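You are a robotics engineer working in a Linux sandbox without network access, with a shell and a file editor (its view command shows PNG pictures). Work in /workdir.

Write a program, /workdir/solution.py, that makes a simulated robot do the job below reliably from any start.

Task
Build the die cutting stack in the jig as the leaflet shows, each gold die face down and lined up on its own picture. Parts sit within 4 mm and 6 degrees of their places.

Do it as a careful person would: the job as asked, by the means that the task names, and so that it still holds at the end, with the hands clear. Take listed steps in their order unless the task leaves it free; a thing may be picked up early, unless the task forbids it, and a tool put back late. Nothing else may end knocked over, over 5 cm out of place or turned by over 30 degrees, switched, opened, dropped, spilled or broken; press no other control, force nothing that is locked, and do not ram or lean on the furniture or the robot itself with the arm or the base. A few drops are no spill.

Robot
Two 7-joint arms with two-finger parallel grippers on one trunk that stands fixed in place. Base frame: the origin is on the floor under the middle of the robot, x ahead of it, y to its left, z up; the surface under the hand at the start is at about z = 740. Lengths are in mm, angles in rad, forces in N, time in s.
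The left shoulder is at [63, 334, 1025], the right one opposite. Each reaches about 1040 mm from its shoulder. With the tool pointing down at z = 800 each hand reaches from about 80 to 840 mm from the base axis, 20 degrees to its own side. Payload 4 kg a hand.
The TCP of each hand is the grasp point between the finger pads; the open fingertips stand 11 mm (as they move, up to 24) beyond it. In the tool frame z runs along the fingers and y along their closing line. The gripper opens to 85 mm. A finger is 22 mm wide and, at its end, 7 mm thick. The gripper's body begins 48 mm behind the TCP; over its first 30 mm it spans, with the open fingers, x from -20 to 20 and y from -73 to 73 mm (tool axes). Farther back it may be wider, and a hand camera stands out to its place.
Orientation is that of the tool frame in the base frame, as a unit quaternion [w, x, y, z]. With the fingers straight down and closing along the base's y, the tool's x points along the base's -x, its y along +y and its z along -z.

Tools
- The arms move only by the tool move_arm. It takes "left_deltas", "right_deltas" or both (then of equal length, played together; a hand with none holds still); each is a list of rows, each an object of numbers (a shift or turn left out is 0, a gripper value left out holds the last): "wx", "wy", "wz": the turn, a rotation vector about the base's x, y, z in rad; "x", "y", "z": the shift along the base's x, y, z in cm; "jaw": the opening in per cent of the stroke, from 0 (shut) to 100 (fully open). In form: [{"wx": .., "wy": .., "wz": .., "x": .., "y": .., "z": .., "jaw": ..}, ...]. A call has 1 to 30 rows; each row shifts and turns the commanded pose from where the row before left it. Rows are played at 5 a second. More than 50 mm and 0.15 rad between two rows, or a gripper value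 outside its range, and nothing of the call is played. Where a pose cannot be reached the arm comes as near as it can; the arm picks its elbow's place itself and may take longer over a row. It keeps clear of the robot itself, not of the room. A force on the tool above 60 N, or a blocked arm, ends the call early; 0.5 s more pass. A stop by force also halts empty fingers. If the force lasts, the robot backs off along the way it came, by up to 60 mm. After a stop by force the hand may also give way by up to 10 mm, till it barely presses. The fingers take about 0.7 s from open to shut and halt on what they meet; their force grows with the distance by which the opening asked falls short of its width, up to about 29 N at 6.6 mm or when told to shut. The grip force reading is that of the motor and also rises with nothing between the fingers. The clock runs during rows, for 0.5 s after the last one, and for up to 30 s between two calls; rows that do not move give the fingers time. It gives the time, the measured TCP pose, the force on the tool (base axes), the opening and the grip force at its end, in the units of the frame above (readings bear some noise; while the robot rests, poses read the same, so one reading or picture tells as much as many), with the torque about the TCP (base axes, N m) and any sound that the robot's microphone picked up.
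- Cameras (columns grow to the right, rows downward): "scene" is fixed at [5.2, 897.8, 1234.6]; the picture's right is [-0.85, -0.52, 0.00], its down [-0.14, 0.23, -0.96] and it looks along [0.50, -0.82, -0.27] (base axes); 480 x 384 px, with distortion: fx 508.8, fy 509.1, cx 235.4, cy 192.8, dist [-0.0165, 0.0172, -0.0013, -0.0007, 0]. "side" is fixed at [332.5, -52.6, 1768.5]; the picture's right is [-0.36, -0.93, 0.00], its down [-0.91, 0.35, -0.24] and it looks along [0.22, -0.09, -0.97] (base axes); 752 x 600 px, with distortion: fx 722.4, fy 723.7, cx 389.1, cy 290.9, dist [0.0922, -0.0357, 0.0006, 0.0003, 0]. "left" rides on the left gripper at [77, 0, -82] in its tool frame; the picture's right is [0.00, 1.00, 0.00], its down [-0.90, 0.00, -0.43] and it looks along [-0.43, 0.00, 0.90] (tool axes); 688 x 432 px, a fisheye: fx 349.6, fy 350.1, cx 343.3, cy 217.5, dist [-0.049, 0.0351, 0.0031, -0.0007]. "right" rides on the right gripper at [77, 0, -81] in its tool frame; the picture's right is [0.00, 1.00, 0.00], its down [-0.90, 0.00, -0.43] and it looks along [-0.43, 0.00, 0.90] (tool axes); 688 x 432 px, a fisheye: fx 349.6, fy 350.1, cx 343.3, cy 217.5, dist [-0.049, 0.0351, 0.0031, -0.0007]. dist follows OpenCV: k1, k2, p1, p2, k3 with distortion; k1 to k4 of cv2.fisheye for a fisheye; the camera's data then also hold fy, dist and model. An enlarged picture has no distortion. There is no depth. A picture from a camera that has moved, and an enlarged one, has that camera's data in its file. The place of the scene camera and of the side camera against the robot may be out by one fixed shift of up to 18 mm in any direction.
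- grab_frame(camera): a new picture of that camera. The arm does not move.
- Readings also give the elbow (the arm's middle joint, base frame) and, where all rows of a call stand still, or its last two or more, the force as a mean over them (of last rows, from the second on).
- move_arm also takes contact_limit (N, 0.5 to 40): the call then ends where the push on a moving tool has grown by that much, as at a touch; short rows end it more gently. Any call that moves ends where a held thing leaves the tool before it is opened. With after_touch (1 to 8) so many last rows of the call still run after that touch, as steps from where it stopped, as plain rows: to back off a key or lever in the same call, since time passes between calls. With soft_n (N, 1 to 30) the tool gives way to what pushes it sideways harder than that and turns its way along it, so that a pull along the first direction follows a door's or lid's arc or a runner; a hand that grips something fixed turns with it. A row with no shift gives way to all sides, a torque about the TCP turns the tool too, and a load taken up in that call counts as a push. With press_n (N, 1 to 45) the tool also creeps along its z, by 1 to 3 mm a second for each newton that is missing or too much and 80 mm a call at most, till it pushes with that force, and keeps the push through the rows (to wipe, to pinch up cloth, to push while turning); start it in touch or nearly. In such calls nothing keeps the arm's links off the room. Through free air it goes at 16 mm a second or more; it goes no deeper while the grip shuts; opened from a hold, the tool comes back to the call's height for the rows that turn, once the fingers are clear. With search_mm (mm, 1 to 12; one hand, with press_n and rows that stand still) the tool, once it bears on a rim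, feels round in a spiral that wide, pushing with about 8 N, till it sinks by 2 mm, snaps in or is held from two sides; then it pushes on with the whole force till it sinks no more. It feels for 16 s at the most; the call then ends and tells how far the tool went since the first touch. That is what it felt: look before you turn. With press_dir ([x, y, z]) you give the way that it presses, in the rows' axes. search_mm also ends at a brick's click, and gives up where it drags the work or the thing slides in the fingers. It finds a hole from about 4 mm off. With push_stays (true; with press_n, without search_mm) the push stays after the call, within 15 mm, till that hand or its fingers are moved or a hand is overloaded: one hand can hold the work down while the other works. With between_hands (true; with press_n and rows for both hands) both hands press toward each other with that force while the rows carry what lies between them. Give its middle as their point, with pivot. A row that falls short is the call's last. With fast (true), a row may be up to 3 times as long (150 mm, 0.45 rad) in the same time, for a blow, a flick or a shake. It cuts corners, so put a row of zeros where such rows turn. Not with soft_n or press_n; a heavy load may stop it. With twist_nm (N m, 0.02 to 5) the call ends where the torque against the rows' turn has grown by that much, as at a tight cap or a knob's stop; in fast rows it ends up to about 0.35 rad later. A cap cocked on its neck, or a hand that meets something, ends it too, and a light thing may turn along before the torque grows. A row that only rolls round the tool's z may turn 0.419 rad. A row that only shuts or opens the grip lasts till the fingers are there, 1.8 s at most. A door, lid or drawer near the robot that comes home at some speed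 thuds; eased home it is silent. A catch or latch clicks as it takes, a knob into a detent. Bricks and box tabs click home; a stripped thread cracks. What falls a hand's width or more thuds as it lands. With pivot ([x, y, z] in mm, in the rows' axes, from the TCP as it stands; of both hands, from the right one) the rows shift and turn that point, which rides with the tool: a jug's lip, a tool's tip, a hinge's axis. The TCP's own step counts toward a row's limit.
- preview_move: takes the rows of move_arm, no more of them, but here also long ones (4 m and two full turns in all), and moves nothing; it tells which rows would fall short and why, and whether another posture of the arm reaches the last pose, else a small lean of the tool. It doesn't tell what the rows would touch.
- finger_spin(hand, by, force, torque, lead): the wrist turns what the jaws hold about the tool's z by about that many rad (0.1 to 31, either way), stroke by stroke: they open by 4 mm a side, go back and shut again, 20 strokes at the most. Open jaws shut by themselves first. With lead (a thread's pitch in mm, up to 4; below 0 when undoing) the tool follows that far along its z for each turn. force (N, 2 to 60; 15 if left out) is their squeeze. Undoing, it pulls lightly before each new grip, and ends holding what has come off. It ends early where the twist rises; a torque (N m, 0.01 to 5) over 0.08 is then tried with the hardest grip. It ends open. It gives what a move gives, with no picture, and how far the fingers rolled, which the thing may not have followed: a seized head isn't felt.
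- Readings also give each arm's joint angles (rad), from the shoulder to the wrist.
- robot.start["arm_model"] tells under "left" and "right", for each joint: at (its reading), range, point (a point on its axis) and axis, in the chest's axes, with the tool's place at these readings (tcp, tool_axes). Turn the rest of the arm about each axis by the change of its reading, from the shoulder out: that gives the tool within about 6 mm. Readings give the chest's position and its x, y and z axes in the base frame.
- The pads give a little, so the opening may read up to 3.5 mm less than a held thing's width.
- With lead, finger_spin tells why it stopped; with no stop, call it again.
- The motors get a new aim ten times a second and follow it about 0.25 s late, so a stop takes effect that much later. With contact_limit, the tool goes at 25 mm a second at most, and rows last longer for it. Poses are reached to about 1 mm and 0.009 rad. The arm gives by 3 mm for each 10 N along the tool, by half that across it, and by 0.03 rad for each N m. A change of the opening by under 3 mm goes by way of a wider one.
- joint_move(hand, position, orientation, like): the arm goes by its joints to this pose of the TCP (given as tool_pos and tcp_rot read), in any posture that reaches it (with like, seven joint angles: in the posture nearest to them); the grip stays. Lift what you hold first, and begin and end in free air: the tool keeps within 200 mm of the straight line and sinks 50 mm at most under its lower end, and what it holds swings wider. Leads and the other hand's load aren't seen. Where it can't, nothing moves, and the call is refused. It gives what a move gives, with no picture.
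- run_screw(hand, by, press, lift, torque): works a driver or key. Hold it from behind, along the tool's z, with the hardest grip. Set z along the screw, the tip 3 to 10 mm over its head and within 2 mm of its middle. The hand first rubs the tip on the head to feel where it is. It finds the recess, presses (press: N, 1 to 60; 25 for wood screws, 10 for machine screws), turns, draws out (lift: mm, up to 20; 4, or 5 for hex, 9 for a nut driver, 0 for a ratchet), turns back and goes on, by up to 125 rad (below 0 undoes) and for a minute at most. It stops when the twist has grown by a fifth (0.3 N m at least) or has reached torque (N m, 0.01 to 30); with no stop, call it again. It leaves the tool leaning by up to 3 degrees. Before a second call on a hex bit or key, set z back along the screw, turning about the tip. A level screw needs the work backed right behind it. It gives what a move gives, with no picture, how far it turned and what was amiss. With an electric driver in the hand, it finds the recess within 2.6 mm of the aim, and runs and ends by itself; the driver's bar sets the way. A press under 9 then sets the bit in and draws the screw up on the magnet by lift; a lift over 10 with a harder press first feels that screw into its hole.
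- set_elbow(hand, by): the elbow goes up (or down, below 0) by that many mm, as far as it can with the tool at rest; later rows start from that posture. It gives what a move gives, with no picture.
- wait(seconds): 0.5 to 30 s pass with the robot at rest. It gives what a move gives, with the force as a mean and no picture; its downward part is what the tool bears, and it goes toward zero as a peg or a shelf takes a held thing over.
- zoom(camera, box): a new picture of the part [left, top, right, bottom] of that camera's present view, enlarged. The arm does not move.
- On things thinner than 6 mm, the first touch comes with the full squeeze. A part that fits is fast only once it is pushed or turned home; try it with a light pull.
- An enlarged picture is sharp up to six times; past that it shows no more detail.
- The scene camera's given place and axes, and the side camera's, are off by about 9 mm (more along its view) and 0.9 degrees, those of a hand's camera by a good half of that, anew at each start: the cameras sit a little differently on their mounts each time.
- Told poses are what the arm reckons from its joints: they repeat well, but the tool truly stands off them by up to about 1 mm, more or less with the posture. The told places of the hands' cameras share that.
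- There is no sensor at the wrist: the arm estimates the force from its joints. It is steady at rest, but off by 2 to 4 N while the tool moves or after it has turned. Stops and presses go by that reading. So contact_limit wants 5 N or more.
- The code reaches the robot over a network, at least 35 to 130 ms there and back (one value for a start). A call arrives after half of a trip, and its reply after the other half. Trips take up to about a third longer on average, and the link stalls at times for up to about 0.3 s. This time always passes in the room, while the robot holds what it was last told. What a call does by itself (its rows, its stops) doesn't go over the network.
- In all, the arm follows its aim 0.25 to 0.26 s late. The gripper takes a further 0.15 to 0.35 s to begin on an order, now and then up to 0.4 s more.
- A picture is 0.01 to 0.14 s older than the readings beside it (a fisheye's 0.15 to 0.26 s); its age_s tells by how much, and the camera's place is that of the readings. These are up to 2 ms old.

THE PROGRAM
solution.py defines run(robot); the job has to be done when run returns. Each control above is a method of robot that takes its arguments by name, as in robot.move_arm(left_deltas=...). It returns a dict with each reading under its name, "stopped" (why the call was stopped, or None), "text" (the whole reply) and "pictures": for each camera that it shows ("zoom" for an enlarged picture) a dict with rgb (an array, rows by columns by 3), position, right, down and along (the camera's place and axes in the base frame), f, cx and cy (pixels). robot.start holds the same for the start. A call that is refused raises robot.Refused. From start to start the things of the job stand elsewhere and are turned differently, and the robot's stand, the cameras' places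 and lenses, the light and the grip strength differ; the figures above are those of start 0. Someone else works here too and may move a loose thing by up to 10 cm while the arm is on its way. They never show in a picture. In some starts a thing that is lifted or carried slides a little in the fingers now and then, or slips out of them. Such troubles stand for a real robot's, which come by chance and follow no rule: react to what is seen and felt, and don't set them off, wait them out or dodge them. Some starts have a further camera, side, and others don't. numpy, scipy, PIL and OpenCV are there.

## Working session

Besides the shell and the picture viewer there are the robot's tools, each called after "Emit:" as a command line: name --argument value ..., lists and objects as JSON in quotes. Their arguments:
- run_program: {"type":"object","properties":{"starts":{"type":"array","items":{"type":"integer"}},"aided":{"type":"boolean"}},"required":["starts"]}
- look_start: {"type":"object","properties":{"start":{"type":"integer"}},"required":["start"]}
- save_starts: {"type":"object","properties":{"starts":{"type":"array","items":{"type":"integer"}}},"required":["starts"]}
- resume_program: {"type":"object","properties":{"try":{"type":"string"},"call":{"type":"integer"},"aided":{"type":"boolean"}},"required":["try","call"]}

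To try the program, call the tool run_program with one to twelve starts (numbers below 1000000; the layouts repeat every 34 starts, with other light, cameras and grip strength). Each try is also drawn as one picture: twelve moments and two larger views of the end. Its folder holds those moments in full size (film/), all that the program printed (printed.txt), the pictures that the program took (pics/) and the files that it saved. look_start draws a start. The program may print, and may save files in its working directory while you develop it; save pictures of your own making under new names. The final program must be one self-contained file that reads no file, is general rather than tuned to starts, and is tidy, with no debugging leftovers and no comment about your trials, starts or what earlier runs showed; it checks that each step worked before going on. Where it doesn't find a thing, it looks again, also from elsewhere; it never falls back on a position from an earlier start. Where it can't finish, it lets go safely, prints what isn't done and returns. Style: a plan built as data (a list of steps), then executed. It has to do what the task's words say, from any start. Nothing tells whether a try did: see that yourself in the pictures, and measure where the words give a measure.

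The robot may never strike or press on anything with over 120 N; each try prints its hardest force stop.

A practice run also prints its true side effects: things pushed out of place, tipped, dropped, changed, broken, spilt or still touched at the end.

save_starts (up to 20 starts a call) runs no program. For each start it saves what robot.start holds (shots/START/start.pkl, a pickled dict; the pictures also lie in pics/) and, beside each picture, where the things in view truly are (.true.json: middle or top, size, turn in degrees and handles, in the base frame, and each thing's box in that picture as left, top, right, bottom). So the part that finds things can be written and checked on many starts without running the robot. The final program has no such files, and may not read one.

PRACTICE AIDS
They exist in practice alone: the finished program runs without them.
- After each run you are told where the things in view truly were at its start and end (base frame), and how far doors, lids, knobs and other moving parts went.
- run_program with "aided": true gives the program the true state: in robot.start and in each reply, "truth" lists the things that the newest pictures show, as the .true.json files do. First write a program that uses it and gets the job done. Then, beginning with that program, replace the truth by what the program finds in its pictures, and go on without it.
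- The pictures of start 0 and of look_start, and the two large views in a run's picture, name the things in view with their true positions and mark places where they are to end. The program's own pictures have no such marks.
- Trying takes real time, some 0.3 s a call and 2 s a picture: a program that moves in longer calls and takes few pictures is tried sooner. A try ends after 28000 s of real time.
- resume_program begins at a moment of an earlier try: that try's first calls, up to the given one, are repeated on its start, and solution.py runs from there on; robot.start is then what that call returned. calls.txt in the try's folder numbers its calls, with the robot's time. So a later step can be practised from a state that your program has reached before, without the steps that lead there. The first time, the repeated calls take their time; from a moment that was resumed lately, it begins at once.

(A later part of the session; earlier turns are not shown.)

```bash
cd /workdir && cp -r src old/src_041 && cp my/mkdies.py old/mkdies_041.py && cat my/final.py my/mk.sh my/drops.sh && cat my/mkdies.py && cat src/11_dies.py | cut -c1-140 && cat src/42_dies.py src/44_flat.py
```

```text
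# builds the final solution.py without debug lines
import glob,re,subprocess,sys
s=''.join(open(f).read() for f in sorted(glob.glob('/workdir/src/*.py')))
out=[l for l in s.split('\n') if not re.match(r'\s*(DEBUG|SHOW|TRUTH|STEP)\(',l) and not l.endswith('# DEBUG')]
dst=sys.argv[1] if len(sys.argv)>1 else '/workdir/solution.py'
open(dst,'w').write('\n'.join(out)); compile('\n'.join(out),dst,'exec')
print(len(out),'lines; long:',[i+1 for i,l in enumerate(out) if len(l)>100])
subprocess.run(['python3','-m','pyflakes',dst])
#!/bin/bash
cd /workdir; cat src/*.py my/dev.py "$@" > solution.py; echo "run=guard(run)" >> solution.py
for d in runs/$1_*; do echo "== $d"; grep -E "DROP|  T |RESULT set|PRINT|Trace|Error" $d/log.txt | grep -v staged | sed -E 's/PRINT Trying to [^:]*: the [a-z ]* die/  !/; s/PRINT Trying to [^:]*:/  !/; s/RESULT set.*picture/  =>/; s/ +T [a-z ]* die/ T/; s/\.0//g; s/ +/ /g' | cut -c1-70 | tr '\n' ' ' | sed 's/DROP/\n/g'; echo; done
import pickle,numpy as np,textwrap
O=pickle.load(open('/workdir/my/outlines.pkl','rb'))
G={'tulip':((47.8,-47.4,-75),(8,-1)),'butterfly':((47.3,2.1,-110),(90,0)),'wild rose':((47.6,48.1,-90),(130,0)),'bow':((-.2,-48.6,-80),(90,0)),'teacup':((0.,0.,-90),(90,0)),'heart':((-1.4,49.4,-102),(44,-3)),'gift tag':((-46.2,-46.6,-65),(0,-1)),'oak leaf':((-48.4,2.2,-125),(14,0)),'bluebird':((-48.1,47.6,-90),(1,2))}
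B={'tulip':0,'butterfly':180,'wild rose':-39,'bow':0,'teacup':180,'heart':0,'gift tag':0,'oak leaf':180,'bluebird':-3}
out='''
# The dies in the leaflet's order. picture: x, y and turn of the die's picture on the sheet.
# grip: direction and offset of a closing line at which the pads bear on three points or more.
# end_grip: direction of a closing line at which the die can be held by one end alone.
# outline: as the die lies face down, counter-clockwise, in x, y pairs of tenths of a mm.
Die = namedtuple("Die", "picture grip end_grip outline")
DIES = {
'''
for n,(p,g) in G.items():
    s=', '.join(str(int(round(v*10))) for v in np.array(O[n]['poly']).ravel())
    out+=f'    "{n}": Die({p}, {g}, {B[n]}, (\n'+textwrap.fill(s,97,initial_indent=' '*8,subsequent_indent=' '*8)+')),\n'
open('/workdir/src/11_dies.py','w').write(out+'}\n')

# The dies in the leaflet's order. picture: x, y and turn of the die's picture on the sheet.
# grip: direction and offset of a closing line at which the pads bear on three points or more.
# end_grip: direction of a closing line at which the die can be held by one end alone.
# outline: as the die lies face down, counter-clockwise, in x, y pairs of tenths of a mm.
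Die = namedtuple("Die", "picture grip end_grip outline")
DIES = {
    "tulip": Die((47.8, -47.4, -75), (8, -1), 0, (
        -2, 217, -23, 212, -47, 197, -76, 204, -96, 198, -115, 177, -124, 143, -125, 114, -122,
        87, -109, 42, -92, 9, -76, -11, -62, -22, -39, -33, -38, -60, -46, -64, -84, -41, -101,
        -35, -120, -33, -132, -36, -142, -43, -147, -55, -149, -68, -144, -91, -134, -110, -99,
        -153, -71, -174, -37, -190, -19, -211, 1, -217, 20, -211, 38, -190, 69, -175, 105, -146,
        127, -119, 138, -101, 146, -81, 149, -64, 146, -50, 138, -39, 127, -33, 115, -31, 87,
        -38, 47, -63, 38, -60, 38, -32, 61, -21, 79, -5, 95, 18, 107, 44, 121, 99, 121, 144, 111,
        179, 91, 200, 71, 205, 44, 198, 18, 213)),
    "butterfly": Die((47.3, 2.1, -110), (90, 0), 180, (
        196, 144, 180, 157, 161, 165, 142, 168, 121, 167, 76, 150, 52, 133, 25, 108, 0, 119, -23,
        107, -70, 145, -92, 156, -116, 164, -152, 166, -172, 160, -186, 151, -200, 137, -207,
        123, -212, 103, -213, 84, -208, 59, -195, 30, -176, 3, -146, -27, -167, -71, -172, -96,
        -167, -127, -156, -147, -145, -156, -125, -166, -109, -168, -90, -166, -72, -160, -52,
        -148, -19, -116, 2, -120, 19, -115, 51, -146, 82, -162, 118, -167, 135, -162, 151, -152,
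        167, -131, 172, -117, 174, -96, 169, -71, 147, -25, 175, 3, 195, 31, 203, 49, 211, 76,
        211, 113)),
    "wild rose": Die((47.6, 48.1, -90), (130, 0), -39, (
        -78, 185, -94, 171, -110, 148, -133, 139, -151, 125, -164, 109, -170, 95, -174, 70, -165,
        31, -172, 9, -173, -8, -170, -28, -163, -44, -140, -69, -108, -83, -93, -104, -67, -123,
        -50, -128, -29, -129, -9, -124, 19, -111, 53, -153, 85, -179, 102, -188, 124, -195, 141,
        -196, 158, -190, 168, -181, 173, -168, 174, -153, 169, -133, 150, -97, 115, -61, 112,
        -54, 115, -30, 134, -8, 144, 13, 147, 34, 145, 52, 134, 77, 114, 98, 111, 120, 103, 142,
        80, 166, 50, 178, 14, 177, -11, 190, -32, 196, -56, 194)),
    "bow": Die((-0.2, -48.6, -80), (90, 0), 0, (
        185, 173, 163, 183, 144, 180, 23, 112, 11, 108, -19, 109, -148, 179, -170, 180, -190,
        167, -197, 155, -200, 141, -209, 5, -204, -17, -192, -31, -172, -39, -157, -37, -98, -20,
        -93, -21, -90, -25, -143, -125, -143, -150, -130, -171, -117, -179, -100, -183, -85,
        -181, -71, -174, -58, -159, -7, -72, 0, -67, 8, -72, 61, -159, 72, -172, 89, -180, 103,
        -182, 121, -176, 134, -167, 145, -146, 145, -123, 93, -32, 91, -24, 94, -19, 100, -18,
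        157, -34, 174, -36, 192, -28, 205, -13, 209, 13, 199, 144, 195, 159)),
    "teacup": Die((0.0, 0.0, -90), (90, 0), 180, (
        -180, 138, -183, 131, -181, 101, -171, 39, -160, 5, -134, -49, -140, -55, -180, -67,
        -204, -81, -209, -89, -210, -98, -206, -109, -198, -117, -162, -130, -108, -140, -60,
        -144, 12, -145, 64, -141, 124, -132, 165, -119, 183, -106, 186, -90, 182, -81, 173, -73,
        151, -63, 97, -51, 92, -45, 96, -33, 103, -25, 128, -30, 143, -29, 173, -20, 195, 0, 209,
        31, 208, 63, 196, 90, 175, 109, 139, 123, 131, 143, 122, 145, -168, 143)),
    "heart": Die((-1.4, 49.4, -102), (44, -3), 0, (
        -142, 172, -163, 160, -181, 145, -195, 126, -203, 110, -209, 78, -207, 57, -201, 36,
        -187, 11, -160, -21, -42, -124, -20, -151, -5, -180, 5, -182, 10, -178, 24, -150, 44,
        -125, 155, -26, 188, 14, 201, 38, 208, 62, 209, 85, 203, 111, 189, 136, 166, 159, 143,
        173, 119, 180, 93, 183, 56, 174, 32, 160, 0, 131, -6, 133, -37, 163, -73, 179, -101, 181)),
    "gift tag": Die((-46.2, -46.6, -65), (0, -1), 0, (
        -48, 193, -61, 182, -124, 110, -130, 98, -127, -182, -118, -192, -105, -195, 118, -191,
        127, -184, 131, -171, 127, 102, 104, 132, 47, 193, 11, 195)),
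    "oak leaf": Die((-48.4, 2.2, -125), (14, 0), 180, (
        -1, 214, -16, 210, -30, 200, -57, 161, -94, 163, -110, 157, -119, 150, -125, 138, -127,
        125, -117, 86, -140, 68, -147, 45, -142, 23, -121, -8, -126, -40, -118, -63, -103, -83,
        -84, -98, -44, -115, -33, -126, -29, -135, -27, -194, -16, -208, 1, -214, 19, -208, 29,
        -194, 32, -134, 37, -123, 46, -114, 75, -104, 95, -91, 110, -76, 121, -59, 128, -31, 122,
        -7, 142, 24, 147, 48, 140, 69, 117, 88, 127, 123, 125, 136, 119, 150, 109, 158, 94, 164,
        56, 162, 29, 201, 14, 211)),
    "bluebird": Die((-48.1, 47.6, -90), (1, 2), -3, (
        218, 76, 210, 86, 167, 104, 150, 124, 136, 134, 117, 143, 97, 146, 70, 142, 47, 130, 29,
        112, 13, 80, -47, 68, -103, 40, -111, 44, -178, 104, -188, 109, -199, 108, -211, 101,
        -218, 87, -217, -21, -212, -31, -201, -39, -154, -49, -145, -79, -135, -97, -117, -116,
        -93, -131, -71, -139, -37, -145, -16, -146, 20, -141, 44, -134, 73, -121, 98, -104, 115,
        -88, 131, -66, 139, -47, 143, -29, 144, 2, 173, 41, 214, 61, 218, 68)),
}


# ---------------------------------------------------------------- seeing dies and their pictures

GOLD_ON_PAPER = fading(0.5, 0.5, -1)


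def die_edges(name, inset=0.0, step=1.5):
    """Samples of a die's outline, drawn in by `inset` mm."""
    edges = polygon_edges(at_height(np.reshape(DIES[name].outline, (-1, 2)) / 10), step, 0.4)
    edges[:, :2] += inset * np.c_[-edges[:, 4], edges[:, 3]]
    return edges


def picture_pose(name):
    x, y, yaw = DIES[name].picture
    return level_pose(x, y, SHEET.thickness / 2, yaw)


def print_edges(names=DIES):
    """Samples of the outlines of the printed pictures, in the sheet's frame."""
    return np.vstack([carry_edges(picture_pose(name), die_edges(name, PRINT_INSET)[::2])
                      for name in names])


def is_plain(view, name, pose):
    """A die has one colour right up to its outline, whereas its picture has a white border."""
    rim, inside, outside = (carry(pose, die_edges(name, inset)[:, :3]) for inset in (0.55, 2, -1.5))
    seen = view.sees(outside)
    rim, inside, outside = (sample(view.rgb, view.project(p))[seen] for p in (rim, inside, outside))
    return (norm(rim - inside, axis=1) < norm(rim - outside, axis=1)).sum() > 0.8 * seen.sum()


def spot_die(view, name, near, radius, turned=180, **options):
    """The die's pose in the plane of `near`, or None if it is not seen there."""
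    for seen in find_shapes(view, die_edges(name), near, radius, turned, **options):
        DEBUG('spot', name, six(inv(near) @ seen.pose)[[0, 1, 5]], seen.share, is_plain(view, name, seen.pose))
        if seen.share > 0.65 and is_plain(view, name, seen.pose):
            return seen.pose
    return None


def die_grip(name, direction, offset):
    """The point midway between the pads in the die's frame, with y along the closing line; the
    width between the pads there; and an opening at which they pass the die safely."""
    frame = turn(z=direction - 90) @ shift(-offset)
    x, y, _ = carry(inv(frame), die_edges(name, step=0.3)[:, :3]).T
    held, passed = y[abs(x) <= PAD_WIDTH / 2], y[abs(x) <= PAD_WIDTH / 2 + 5]
    middle = (held.min() + held.max()) / 2
    return frame @ shift(y=middle), np.ptp(held), 2 * abs(passed - middle).max() + 11


# ---------------------------------------------------------------- seeing flat parts

def rim_edges(part, inset=0.0):
    half = np.array([part.length, part.width]) / 2 - inset
    return polygon_edges(at_height(half * [(1, 1), (-1, 1), (-1, -1), (1, -1)]), 3.0, 8.0)


def face_edges(part):
    """The edges by which a part is measured when its face is in view."""
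    return print_edges() if part is SHEET else rim_edges(part)


def looks_right(views, part, pose):
    """Tells the sheet by its print, and the plates and the shim by the colour of their rim."""
    if part is SHEET:
        facing = max(views, key=lambda view: unit(carry(inv(pose), view.pose[:3, 3]))[2])
        edges = print_edges()
        return fit_shape([facing], edges[edges[:, 1] > -25], pose, (3, 3, 2, 2, 1, 1)).share > 0.6
    rim = carry(pose, rim_edges(part, RIM_WIDTH / 2)[:, :3])
    rim = rim[rim[:, 2] > rim[:, 2].max() - 5]
    colours = [sample(view.rgb, view.project(rim))[view.sees(rim)] for view in views]
    green = min((np.median((c[:, 1] - c[:, 0]) / (c[:, 1] + 10)) for c in colours if len(c)),
                default=0.0)
    return green > 0.12 if part.green else green < 0.12


def fit_standing(views, part, pose, over_views=np.min):
    """Refines the pose of a part in the rack on its top edge and on the poorer of its sides."""
    edges = rim_edges(part)
    top = edges[edges[:, 1] > part.width / 2 - 1]
    sides = [edges[(edges[:, 4] * way > 0.5) & (edges[:, 1] > -20)] for way in (1, -1)]

    def place(values, k=0):
        return pose @ about((0, part.width / 2, 0), nudge(values))

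    fit = fit_edges(views * 3, [model for model in (top, *sides) for _ in views], place,
                    (10, 0.3, 5, 0.1, 3, 0.1), (10, 6, 4, 3, 3),
                    colour_change if part is SHEET else stripe(part.thickness), 2.0)
    shares = fit.shares.reshape(3, -1)
    DEBUG('standing', part.name, place(fit.values)[:3, 3], shares.ravel(), (shares[0].min() + shares[1:].max(1).min()) / 2 > 0.72 and looks_right(views, part, place(fit.values)))
    return Sighting(place(fit.values), (over_views(shares[0]) + shares[1:].max(1).min()) / 2)


def find_standing(views, part, near, radius):
    """The pose of the part of this kind that stands nearest to the jig, or None."""
    half = part.length / 2
    raster = Raster(shift(near[0], near[1], SLOT_FLOOR + part.width), radius + half, 2.5)
    maps = [raster.edge_maps(view) for view in views]
    rim = segment((-half, 0, 0), (half, 0, 0), 5.0, 4.0)
    beyond = [segment((x * (half + 5), 0, 0), (x * (half + 30), 0, 0), 5.0) for x in (1, -1)]

    def score(yaw):
        on, *past = (np.min([raster.match_edges(m, edges, yaw) for m in maps], 0)
                     for edges in (rim, *beyond))
        return on - 0.7 * np.maximum(np.max(past, 0), 0)

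    below_rim = turn(x=90 - RACK_LEAN) @ shift(y=-part.width / 2)
    sightings = [fit_standing(views, part, peak.pose @ below_rim)
                 for peak in raster.peaks(score, np.arange(-66, 67, 1.5), count=8, spacing=35)]
    poses = []
    for pose, share in sorted(sightings, key=lambda sighting: -sighting.share):
        if share > 0.72 and all(abs((inv(other) @ pose)[2, 3]) > 20 for other in poses):
            poses.append(pose)
    return min((pose for pose in poses if looks_right(views, part, pose)),
               key=lambda pose: pose[1, 3], default=None)
```

```bash
cd /workdir && cat src/20_geometry.py src/30_pictures.py src/35_search.py src/40_jig.py
```

```text
# ---------------------------------------------------------------- geometry

def shift(x=0.0, y=0.0, z=0.0):
    pose = np.eye(4)
    pose[:3, 3] = x, y, z
    return pose


def turn(x=0.0, y=0.0, z=0.0):
    """The pose that turns by a rotation vector given in degrees."""
    pose = np.eye(4)
    pose[:3, :3] = cv2.Rodrigues(np.radians([float(x), float(y), float(z)]))[0]
    return pose


def nudge(six):
    return shift(*six[:3]) @ turn(*six[3:6])


def about(point, rotation):
    return shift(*point) @ rotation @ inv(shift(*point))


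def level_pose(x, y, z, yaw):
    return shift(x, y, z) @ turn(z=yaw)


def rotvec(pose):
    return Rotation.from_matrix(pose[:3, :3]).as_rotvec(degrees=True)


def yaw_of(pose):
    return np.degrees(np.arctan2(pose[1, 0], pose[0, 0]))


def wrap(degrees, period=360.0):
    return (degrees + period / 2) % period - period / 2


def apart(a, b):
    """Distance in mm and angle in degrees between two poses."""
    return norm(a[:3, 3] - b[:3, 3]), norm(rotvec(inv(a) @ b))


def blend(a, b, share):
    """The pose that lies this share of the way from a to b."""
    way = inv(a) @ b
    return a @ nudge(share * np.r_[way[:3, 3], rotvec(way)])


def carry(pose, points):
    return np.asarray(points, float) @ pose[:3, :3].T + pose[:3, 3]


def unit(vectors):
    return vectors / np.maximum(norm(vectors, axis=-1, keepdims=True), 1e-9)


def at_height(points, z=0.0):
    points = np.asarray(points, float)
    return np.concatenate([points, np.full(points.shape[:-1] + (1,), z)], -1)


def segment(a, b, step, margin=0.0):
    """Edge samples along a line: rows of a point and the edge's direction."""
    a, b = np.asarray(a, float), np.asarray(b, float)
    length, way = norm(b - a), unit(b - a)
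    along = np.linspace(margin, length - margin, max(2, int((length - 2 * margin) / step) + 1))
    return np.c_[a + along[:, None] * way, np.tile(way, (len(along), 1))]


def polygon_edges(corners, step, margin=0.0):
    return np.vstack([segment(a, b, step, margin)
                      for a, b in zip(corners, np.roll(corners, -1, 0))])


def carry_edges(pose, edges):
    return np.c_[carry(pose, edges[:, :3]), edges[:, 3:] @ pose[:3, :3].T]


# ---------------------------------------------------------------- pictures

def sample(image, pixels):
    """The image at fractional pixel places; zero outside of it."""
    pixels = np.nan_to_num(np.clip(pixels, -1e4, 1e4)).astype(np.float32)
    flat = pixels.reshape(len(pixels), -1, 2)
    values = cv2.remap(image, flat[..., 0], flat[..., 1], cv2.INTER_LINEAR)
    return values.reshape(pixels.shape[:-1] + image.shape[2:])


class View:
    """An undistorted picture placed in `frame`; `mount` corrects the camera's told pose."""

    def __init__(self, picture, mount=np.eye(4), frame=np.eye(4)):
        self.rgb = np.asarray(picture["rgb"], np.float32)
        self.smooth = cv2.GaussianBlur(self.rgb, (0, 0), 0.8)
        self.focal = picture["f"]
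        self.centre = np.array([picture["cx"], picture["cy"]])
        axes = np.array([picture["right"], picture["down"], picture["along"]]).T
        self.told = inv(frame) @ shift(*picture["position"]) @ turn(*rotvec(axes))
        self.pose = self.told @ mount
        self.clear = np.zeros(self.rgb.shape[:2], np.float32)
        self.clear[3:-3, 3:-3] = 1

    def project(self, points):
        local = (np.asarray(points, float) - self.pose[:3, 3]) @ self.pose[:3, :3]
        return local[..., :2] / np.maximum(local[..., 2:], 1.0) * self.focal + self.centre

    def pixels_per_mm(self, points):
        depth = (np.asarray(points, float) - self.pose[:3, 3]) @ self.pose[:3, 2]
        return self.focal / np.maximum(depth, 1.0)

    def on_level(self, pixels, z):
        rays = at_height((np.asarray(pixels, float) - self.centre) / self.focal, 1.0)
        rays = rays @ self.pose[:3, :3].T
        return self.pose[:3, 3] + rays * (z - self.pose[2, 3]) / rays[..., 2:]

    def project_edges(self, edges):
        """Pixel places of edge samples and the normals of the edges there."""
        pixels = self.project(edges[:, :3])
        way = unit(self.project(edges[:, :3] + 0.1 * edges[:, 3:]) - pixels)
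        return pixels, np.c_[-way[:, 1], way[:, 0]]

    def cover(self, solids):
        """The mask of what convex solids, each given by its corners, cover."""
        mask = np.zeros(self.clear.shape, np.uint8)
        for corners in solids:
            if carry(inv(self.pose), corners)[:, 2].max() < 5:
                continue
            pixels = np.clip(self.project(corners), -2e4, 2e4)
            hull = cv2.convexHull(np.round(pixels * 8).astype(np.int32))
            cv2.fillConvexPoly(mask, hull, 1, shift=3)
        return mask.astype(np.float32)

    def hide(self, solids):
        self.clear = self.clear * (1 - self.cover(solids))

    def sees(self, points):
        return sample(self.clear, self.project(points)) > 0.99


def silhouette(view, edges, solids):
    """Picks the edge samples on the outline of the solids; tells which normals point out."""
    mask = view.cover(solids)
    pixels, normals = view.project_edges(edges)
    ahead = sample(mask, pixels + 1.6 * normals)
    behind = sample(mask, pixels - 1.6 * normals)
    return np.where(abs(behind - ahead) > 0.9, np.sign(behind - ahead), 0)


def colour_change(slope, scale):
    return norm(slope, axis=-1)


def brightening(slope, scale):
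    return slope[..., 0] + slope[..., 1]


def fading(red, green, blue):
    """A measure for outlines seen from above, out across which this mix of colours fades."""
    return lambda slope, scale: -slope @ np.array([red, green, blue])


def stripe(width):
    """A measure that peaks in the middle of a stripe `width` mm wide."""
    def measure(slope, scale):
        half = max(1, round(width * scale / 2))
        both = -(np.roll(slope, half, 1) * np.roll(slope, -half, 1)).sum(-1)
        both[:, :half] = both[:, -half:] = 0
        return np.sqrt(np.maximum(both, 0))
    return measure


def seek_edges(view, edges, reach, strength, floor):
    """Finds the picture's strongest edge within `reach` mm across each sample."""
    pixels, normals = view.project_edges(edges)
    scale = np.median(view.pixels_per_mm(edges[:, :3]))
    span = int(np.clip(reach * scale, 2, 60)) + 2
    steps = np.arange(-span, span + 1.0)
    line = pixels[:, None] + steps[:, None] * normals[:, None]
    side = np.c_[normals[:, 1], -normals[:, 0]][:, None]
    profile = sum(sample(view.smooth, line + k * side) for k in (-1.5, 0, 1.5)) / 3
    power = strength((profile[:, 2:] - profile[:, :-2]) / 2, scale)
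    before, middle, after = power[:, :-2], power[:, 1:-1], power[:, 2:]
    peaks = (middle >= before) & (middle > after) & (middle > floor)
    peaks &= sample(view.clear, line[:, 2:-2]) > 0.99
    nearness = 1 - 0.5 * (steps[2:-2] / span) ** 2
    pick = np.arange(len(edges)), np.argmax(peaks * middle * nearness, 1)
    bend = np.minimum(before[pick] - 2 * middle[pick] + after[pick], -1e-6)
    offset = steps[2:-2][pick[1]] + (before[pick] - after[pick]) / (2 * bend)
    return peaks[pick], pixels + offset[:, None] * normals, normals


Fit = namedtuple("Fit", "values share shares")


def fit_edges(views, models, place, spread, reaches, strength=colour_change, floor=3.0):
    """Fits parameters so that modelled edges fall on the edges in the pictures.

    `models` holds the edge samples for each view and `place(values, k)` gives their pose for
    view k. The values start at zero and are expected to stay within about `spread`. The result
    tells which share of the visible samples found an edge within the last of the `reaches`.
    """
    spread = np.asarray(spread, float)
    values = np.zeros(len(spread))

    def misses(trial, matches):
        parts = []
        for k, (points, found, normals, scale) in enumerate(matches):
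            points = carry(place(trial, k), points)
            parts.append(((views[k].project(points) - found) * normals).sum(1) / scale)
        return parts

    for reach in reaches:
        matches, visible = [], []
        for k, (view, model) in enumerate(zip(views, models)):
            edges = carry_edges(place(values, k), model)
            seen = view.sees(edges[:, :3])
            good, found, normals = seek_edges(view, edges, reach, strength, floor)
            good &= seen
            matches.append((model[good, :3], found[good], normals[good],
                            view.pixels_per_mm(edges[good, :3])))
            visible.append(seen.sum())
        for _ in range(5):
            miss = np.concatenate(misses(values, matches))
            slopes = np.stack([(np.concatenate(misses(values + step, matches)) - miss) / 1e-3
                               for step in 1e-3 * np.eye(len(values))], 1)
            weighted = slopes.T / ((reach / 4) ** 2 + miss ** 2) / 10
            values = values - np.linalg.solve(weighted @ slopes + np.diag(spread ** -2),
                                              weighted @ miss + values / spread ** 2)
    hits = np.array([(abs(part) < reaches[-1]).sum() for part in misses(values, matches)])
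    counts = np.maximum(visible, [len(model) / 3 for model in models])
    return Fit(values, hits.sum() / counts.sum(), hits / counts)


Sighting = namedtuple("Sighting", "pose share")
IN_PLANE, LEANING = (4, 4, 0.01, 0.01, 0.01, 6), (4, 4, 3, 15, 15, 6)


class Raster:
    """A square of places in the x-y plane of a pose, in which patterns are searched."""

    def __init__(self, centre, half, step):
        ticks = np.arange(-half, half + step / 2, step)
        self.places = np.stack(np.meshgrid(ticks, ticks), -1)
        self.centre, self.step = centre, step

    def picture(self, view, z=0.0):
        """The plane as seen from straight above, and where it is visible."""
        points = carry(self.centre, at_height(self.places, z))
        pixels = view.project(points)
        blur = max(0.8, 0.4 * self.step * np.median(view.pixels_per_mm(points)))
        return (sample(cv2.GaussianBlur(view.rgb, (0, 0), blur), pixels),
                sample(view.clear, pixels) > 0.99)

    def edge_maps(self, view, contrast=3.0):
        """Cosine and sine of twice the edges' direction, fading where there is no edge."""
        image, seen = self.picture(view)
        across, down = (cv2.Sobel(image, -1, *order, scale=1 / 8) for order in ((1, 0), (0, 1)))
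        maps = np.stack([(down ** 2 - across ** 2).sum(-1), -2 * (across * down).sum(-1),
                         (down ** 2 + across ** 2).sum(-1)], -1)
        maps *= cv2.erode(seen.astype(np.uint8), np.ones((5, 5)))[..., None]
        maps = cv2.GaussianBlur(maps, (0, 0), 0.7)
        return maps[..., :2] / (maps[..., 2:] + contrast ** 2)

    def correlate(self, maps, points, weights):
        """For every place, the weighted sum of the maps at the points around it."""
        cells = np.round(np.asarray(points)[:, :2] / self.step).astype(int)
        half, size = abs(cells).max(), len(self.places)
        total = np.zeros((size, size), np.float32)
        for layer, column in zip(np.moveaxis(maps, -1, 0), np.transpose(weights)):
            padded = np.pad(layer, half)
            for (x, y), weight in zip(cells + half, column):
                total += np.float32(weight) * padded[y:y + size, x:x + size]
        return total

    def match_edges(self, maps, edges, yaw):
        edges = carry_edges(turn(z=yaw), edges)
        twice = 2 * np.arctan2(edges[:, 4], edges[:, 3])
        return self.correlate(maps, edges, np.c_[np.cos(twice), np.sin(twice)] / len(edges))

    def peaks(self, score, yaws, count=1, spacing=20.0):
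        """The poses at which `score(yaw)` is highest, the best first."""
        best = np.full(self.places.shape[:2], -np.inf)
        best_yaw = np.zeros(best.shape)
        for yaw in yaws:
            scores = score(yaw)
            best_yaw[scores > best] = yaw
            best = np.maximum(best, scores)
        found = []
        for _ in range(count):
            cell = np.unravel_index(np.argmax(best), best.shape)
            found.append(Sighting(self.centre @ level_pose(*self.places[cell], 0, best_yaw[cell]),
                                  best[cell]))
            best[norm(self.places - self.places[cell], axis=-1) < spacing] = -np.inf
        return found


def fit_shape(views, edges, pose, spread=IN_PLANE, reaches=(3, 2, 1, 0.7, 0.5),
              strength=colour_change):
    """The shape's pose refined on the pictures, and the share of its outline that they show."""
    fit = fit_edges(views, [edges] * len(views), lambda values, k: pose @ nudge(values),
                    spread, reaches, strength, floor=2.0)
    return Sighting(pose @ nudge(fit.values), fit.share)


def find_shapes(view, edges, near, radius, turned, **options):
    """Sightings of a shape in the plane of the pose `near`, up to `radius` mm and `turned`
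    degrees away from that pose, the clearest first."""
    size = norm(edges[:, :2], axis=1).max()
    raster = Raster(near, radius + size, max(1.0, (radius + size) / 130))
    maps = raster.edge_maps(view)
    nearby = norm(raster.places, axis=-1) <= radius
    yaws = np.linspace(-turned, turned, 2 * int(np.radians(turned) * size / 2.2) + 3)
    peaks = raster.peaks(lambda yaw: raster.match_edges(maps, edges, yaw) * nearby, yaws,
                         count=3 + int(radius / 25), spacing=np.clip(radius / 8, 2, 20))
    return sorted((fit_shape([view], edges, peak.pose, **options) for peak in peaks),
                  key=lambda sighting: -sighting.share)


# ---------------------------------------------------------------- seeing the jig

def prism(profile, axis, start, end):
    """Corners and edge samples of a profile of (across, z) drawn out along x (0) or y (1)."""
    faces = [np.insert(np.array(profile, float), axis, at, 1) for at in (start, end)]
    edges = [polygon_edges(face, 3.0, 1.5) for face in faces]
    edges += [segment(a, b, 3.0, 1.5) for a, b in zip(*faces)]
    return np.vstack(faces), np.vstack(edges)


def jig_solids():
    """The corner posts and the arrow as convex solids, with samples of their edges."""
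    def wall(axis):
        return [(POCKET[axis], 0), (POCKET[axis], WALL_HEIGHT),
                (POCKET[axis] + LEAD_IN, POST_HEIGHT), (POST_OUTER[axis], POST_HEIGHT),
                (POST_OUTER[axis], 0)]

    foot = [(POST_INNER[1], -LEDGE_HEIGHT), (POST_INNER[1], 0),
            (POST_OUTER[1], 0), (POST_OUTER[1], -LEDGE_HEIGHT)]
    post = [prism(foot, 0, POST_INNER[0], POST_OUTER[0]),
            prism(wall(1), 0, POST_INNER[0], POST_OUTER[0]),
            prism(wall(0), 1, POST_INNER[1], POCKET[1])]
    arrow = at_height(ARROW, -LEDGE_HEIGHT)
    solids, edges = [arrow], [polygon_edges(arrow, 2.0, 2.0)]
    for (corners, samples), x, y in product(post, (1, -1), (1, -1)):
        solids.append(corners * [x, y, 1])
        edges.append(samples * [x, y, 1, x, y, 1])
    return solids, np.vstack(edges)


def spot_jig(view):
    """The jig's rough pose from its four teal posts and its red arrow, or None."""
    raster = Raster(shift(*WORK_CENTRE, TABLE_Z + JIG_BASE + LEDGE_HEIGHT), 480, 3.0)

    def tint(height, first, second, full):
        image = raster.picture(view, height)[0]
        excess = (image[..., first].min(-1) - image[..., second].max(-1)) / (image.max(-1) + 20)
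        return cv2.blur(np.clip(excess / full, 0, 1), (3, 3))[..., None]

    teal, red = tint(0, [1, 2], [0], 0.15), tint(-LEDGE_HEIGHT, [0], [1, 2], 0.5)
    x, y = (POST_INNER + POST_OUTER) / 2
    posts = np.array([(x * i, y * j, 0, 0.25 if i * j else -0.15)
                      for i, j in product((-1, 0, 1), repeat=2)])
    arrow = at_height(ARROW.mean(0, keepdims=True))

    def score(yaw):
        return (raster.correlate(teal, carry(turn(z=yaw), posts[:, :3]), posts[:, 3:])
                * raster.correlate(red, carry(turn(z=yaw), arrow), [[1.0]]))

    best, = raster.peaks(score, np.arange(-180, 180, 3))
    return best.pose if best.share > 0.5 else None


def pad_edges(gap):
    """Samples of the finger pads' outline as the hand's own camera sees it, in the tool frame."""
    tip, inner, side = tip_reach(gap), gap / 2, PAD_WIDTH / 2
    outer, corner = inner + PAD_THICKNESS, tip - PAD_ROUNDING
    corners = np.array([(side, outer, tip - 9), (side, outer, corner), (side, inner, corner),
                        (4, inner, tip - 1), (-4, inner, tip - 1), (-side, inner, corner),
                        (-side, inner, tip - 36)])
    edges = np.vstack([segment(a, b, 0.4, 1.0) for a, b in zip(corners, corners[1:])])
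    return np.vstack([edges, edges * [1, -1, 1, -1, 1, -1]])


def fit_jig(views, pad_view, pads, jig, mount):
    """Refines the jig's pose and the camera's mount together; also tells how well they fit.

    `pad_view` shows the finger pads' edges `pads`. Each view of the jig may be a little off.
    """
    solids, edges = jig_solids()
    views = [*views, pad_view]
    spread = [20, 20, 5, 0.001, 0.001, 5, 6, 6, 6, 0.7, 0.7, 0.7] + [0.4] * 3 * (len(views) - 1)

    def place(values, k):
        camera = views[k].pose
        remount = camera @ inv(nudge(values[6:])) @ inv(camera)
        if views[k] is pad_view:
            return remount
        return remount @ jig @ nudge(values) @ shift(*values[12 + 3 * k:15 + 3 * k])

    for reaches in ([12], [8], [5], [3], [2], [2, 1, 0.7]):
        models = []
        for view in views:
            view.pose = view.told @ mount
            side = silhouette(view, carry_edges(jig, edges), [carry(jig, s) for s in solids])
            models.append(np.c_[edges[:, :3], edges[:, 3:] * side[:, None]][side != 0])
        fit = fit_edges(views, models[:-1] + [pads], place, spread, reaches, brightening)
        jig, mount = jig @ nudge(fit.values), mount @ nudge(fit.values[6:])
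    return jig, mount, fit.shares
```

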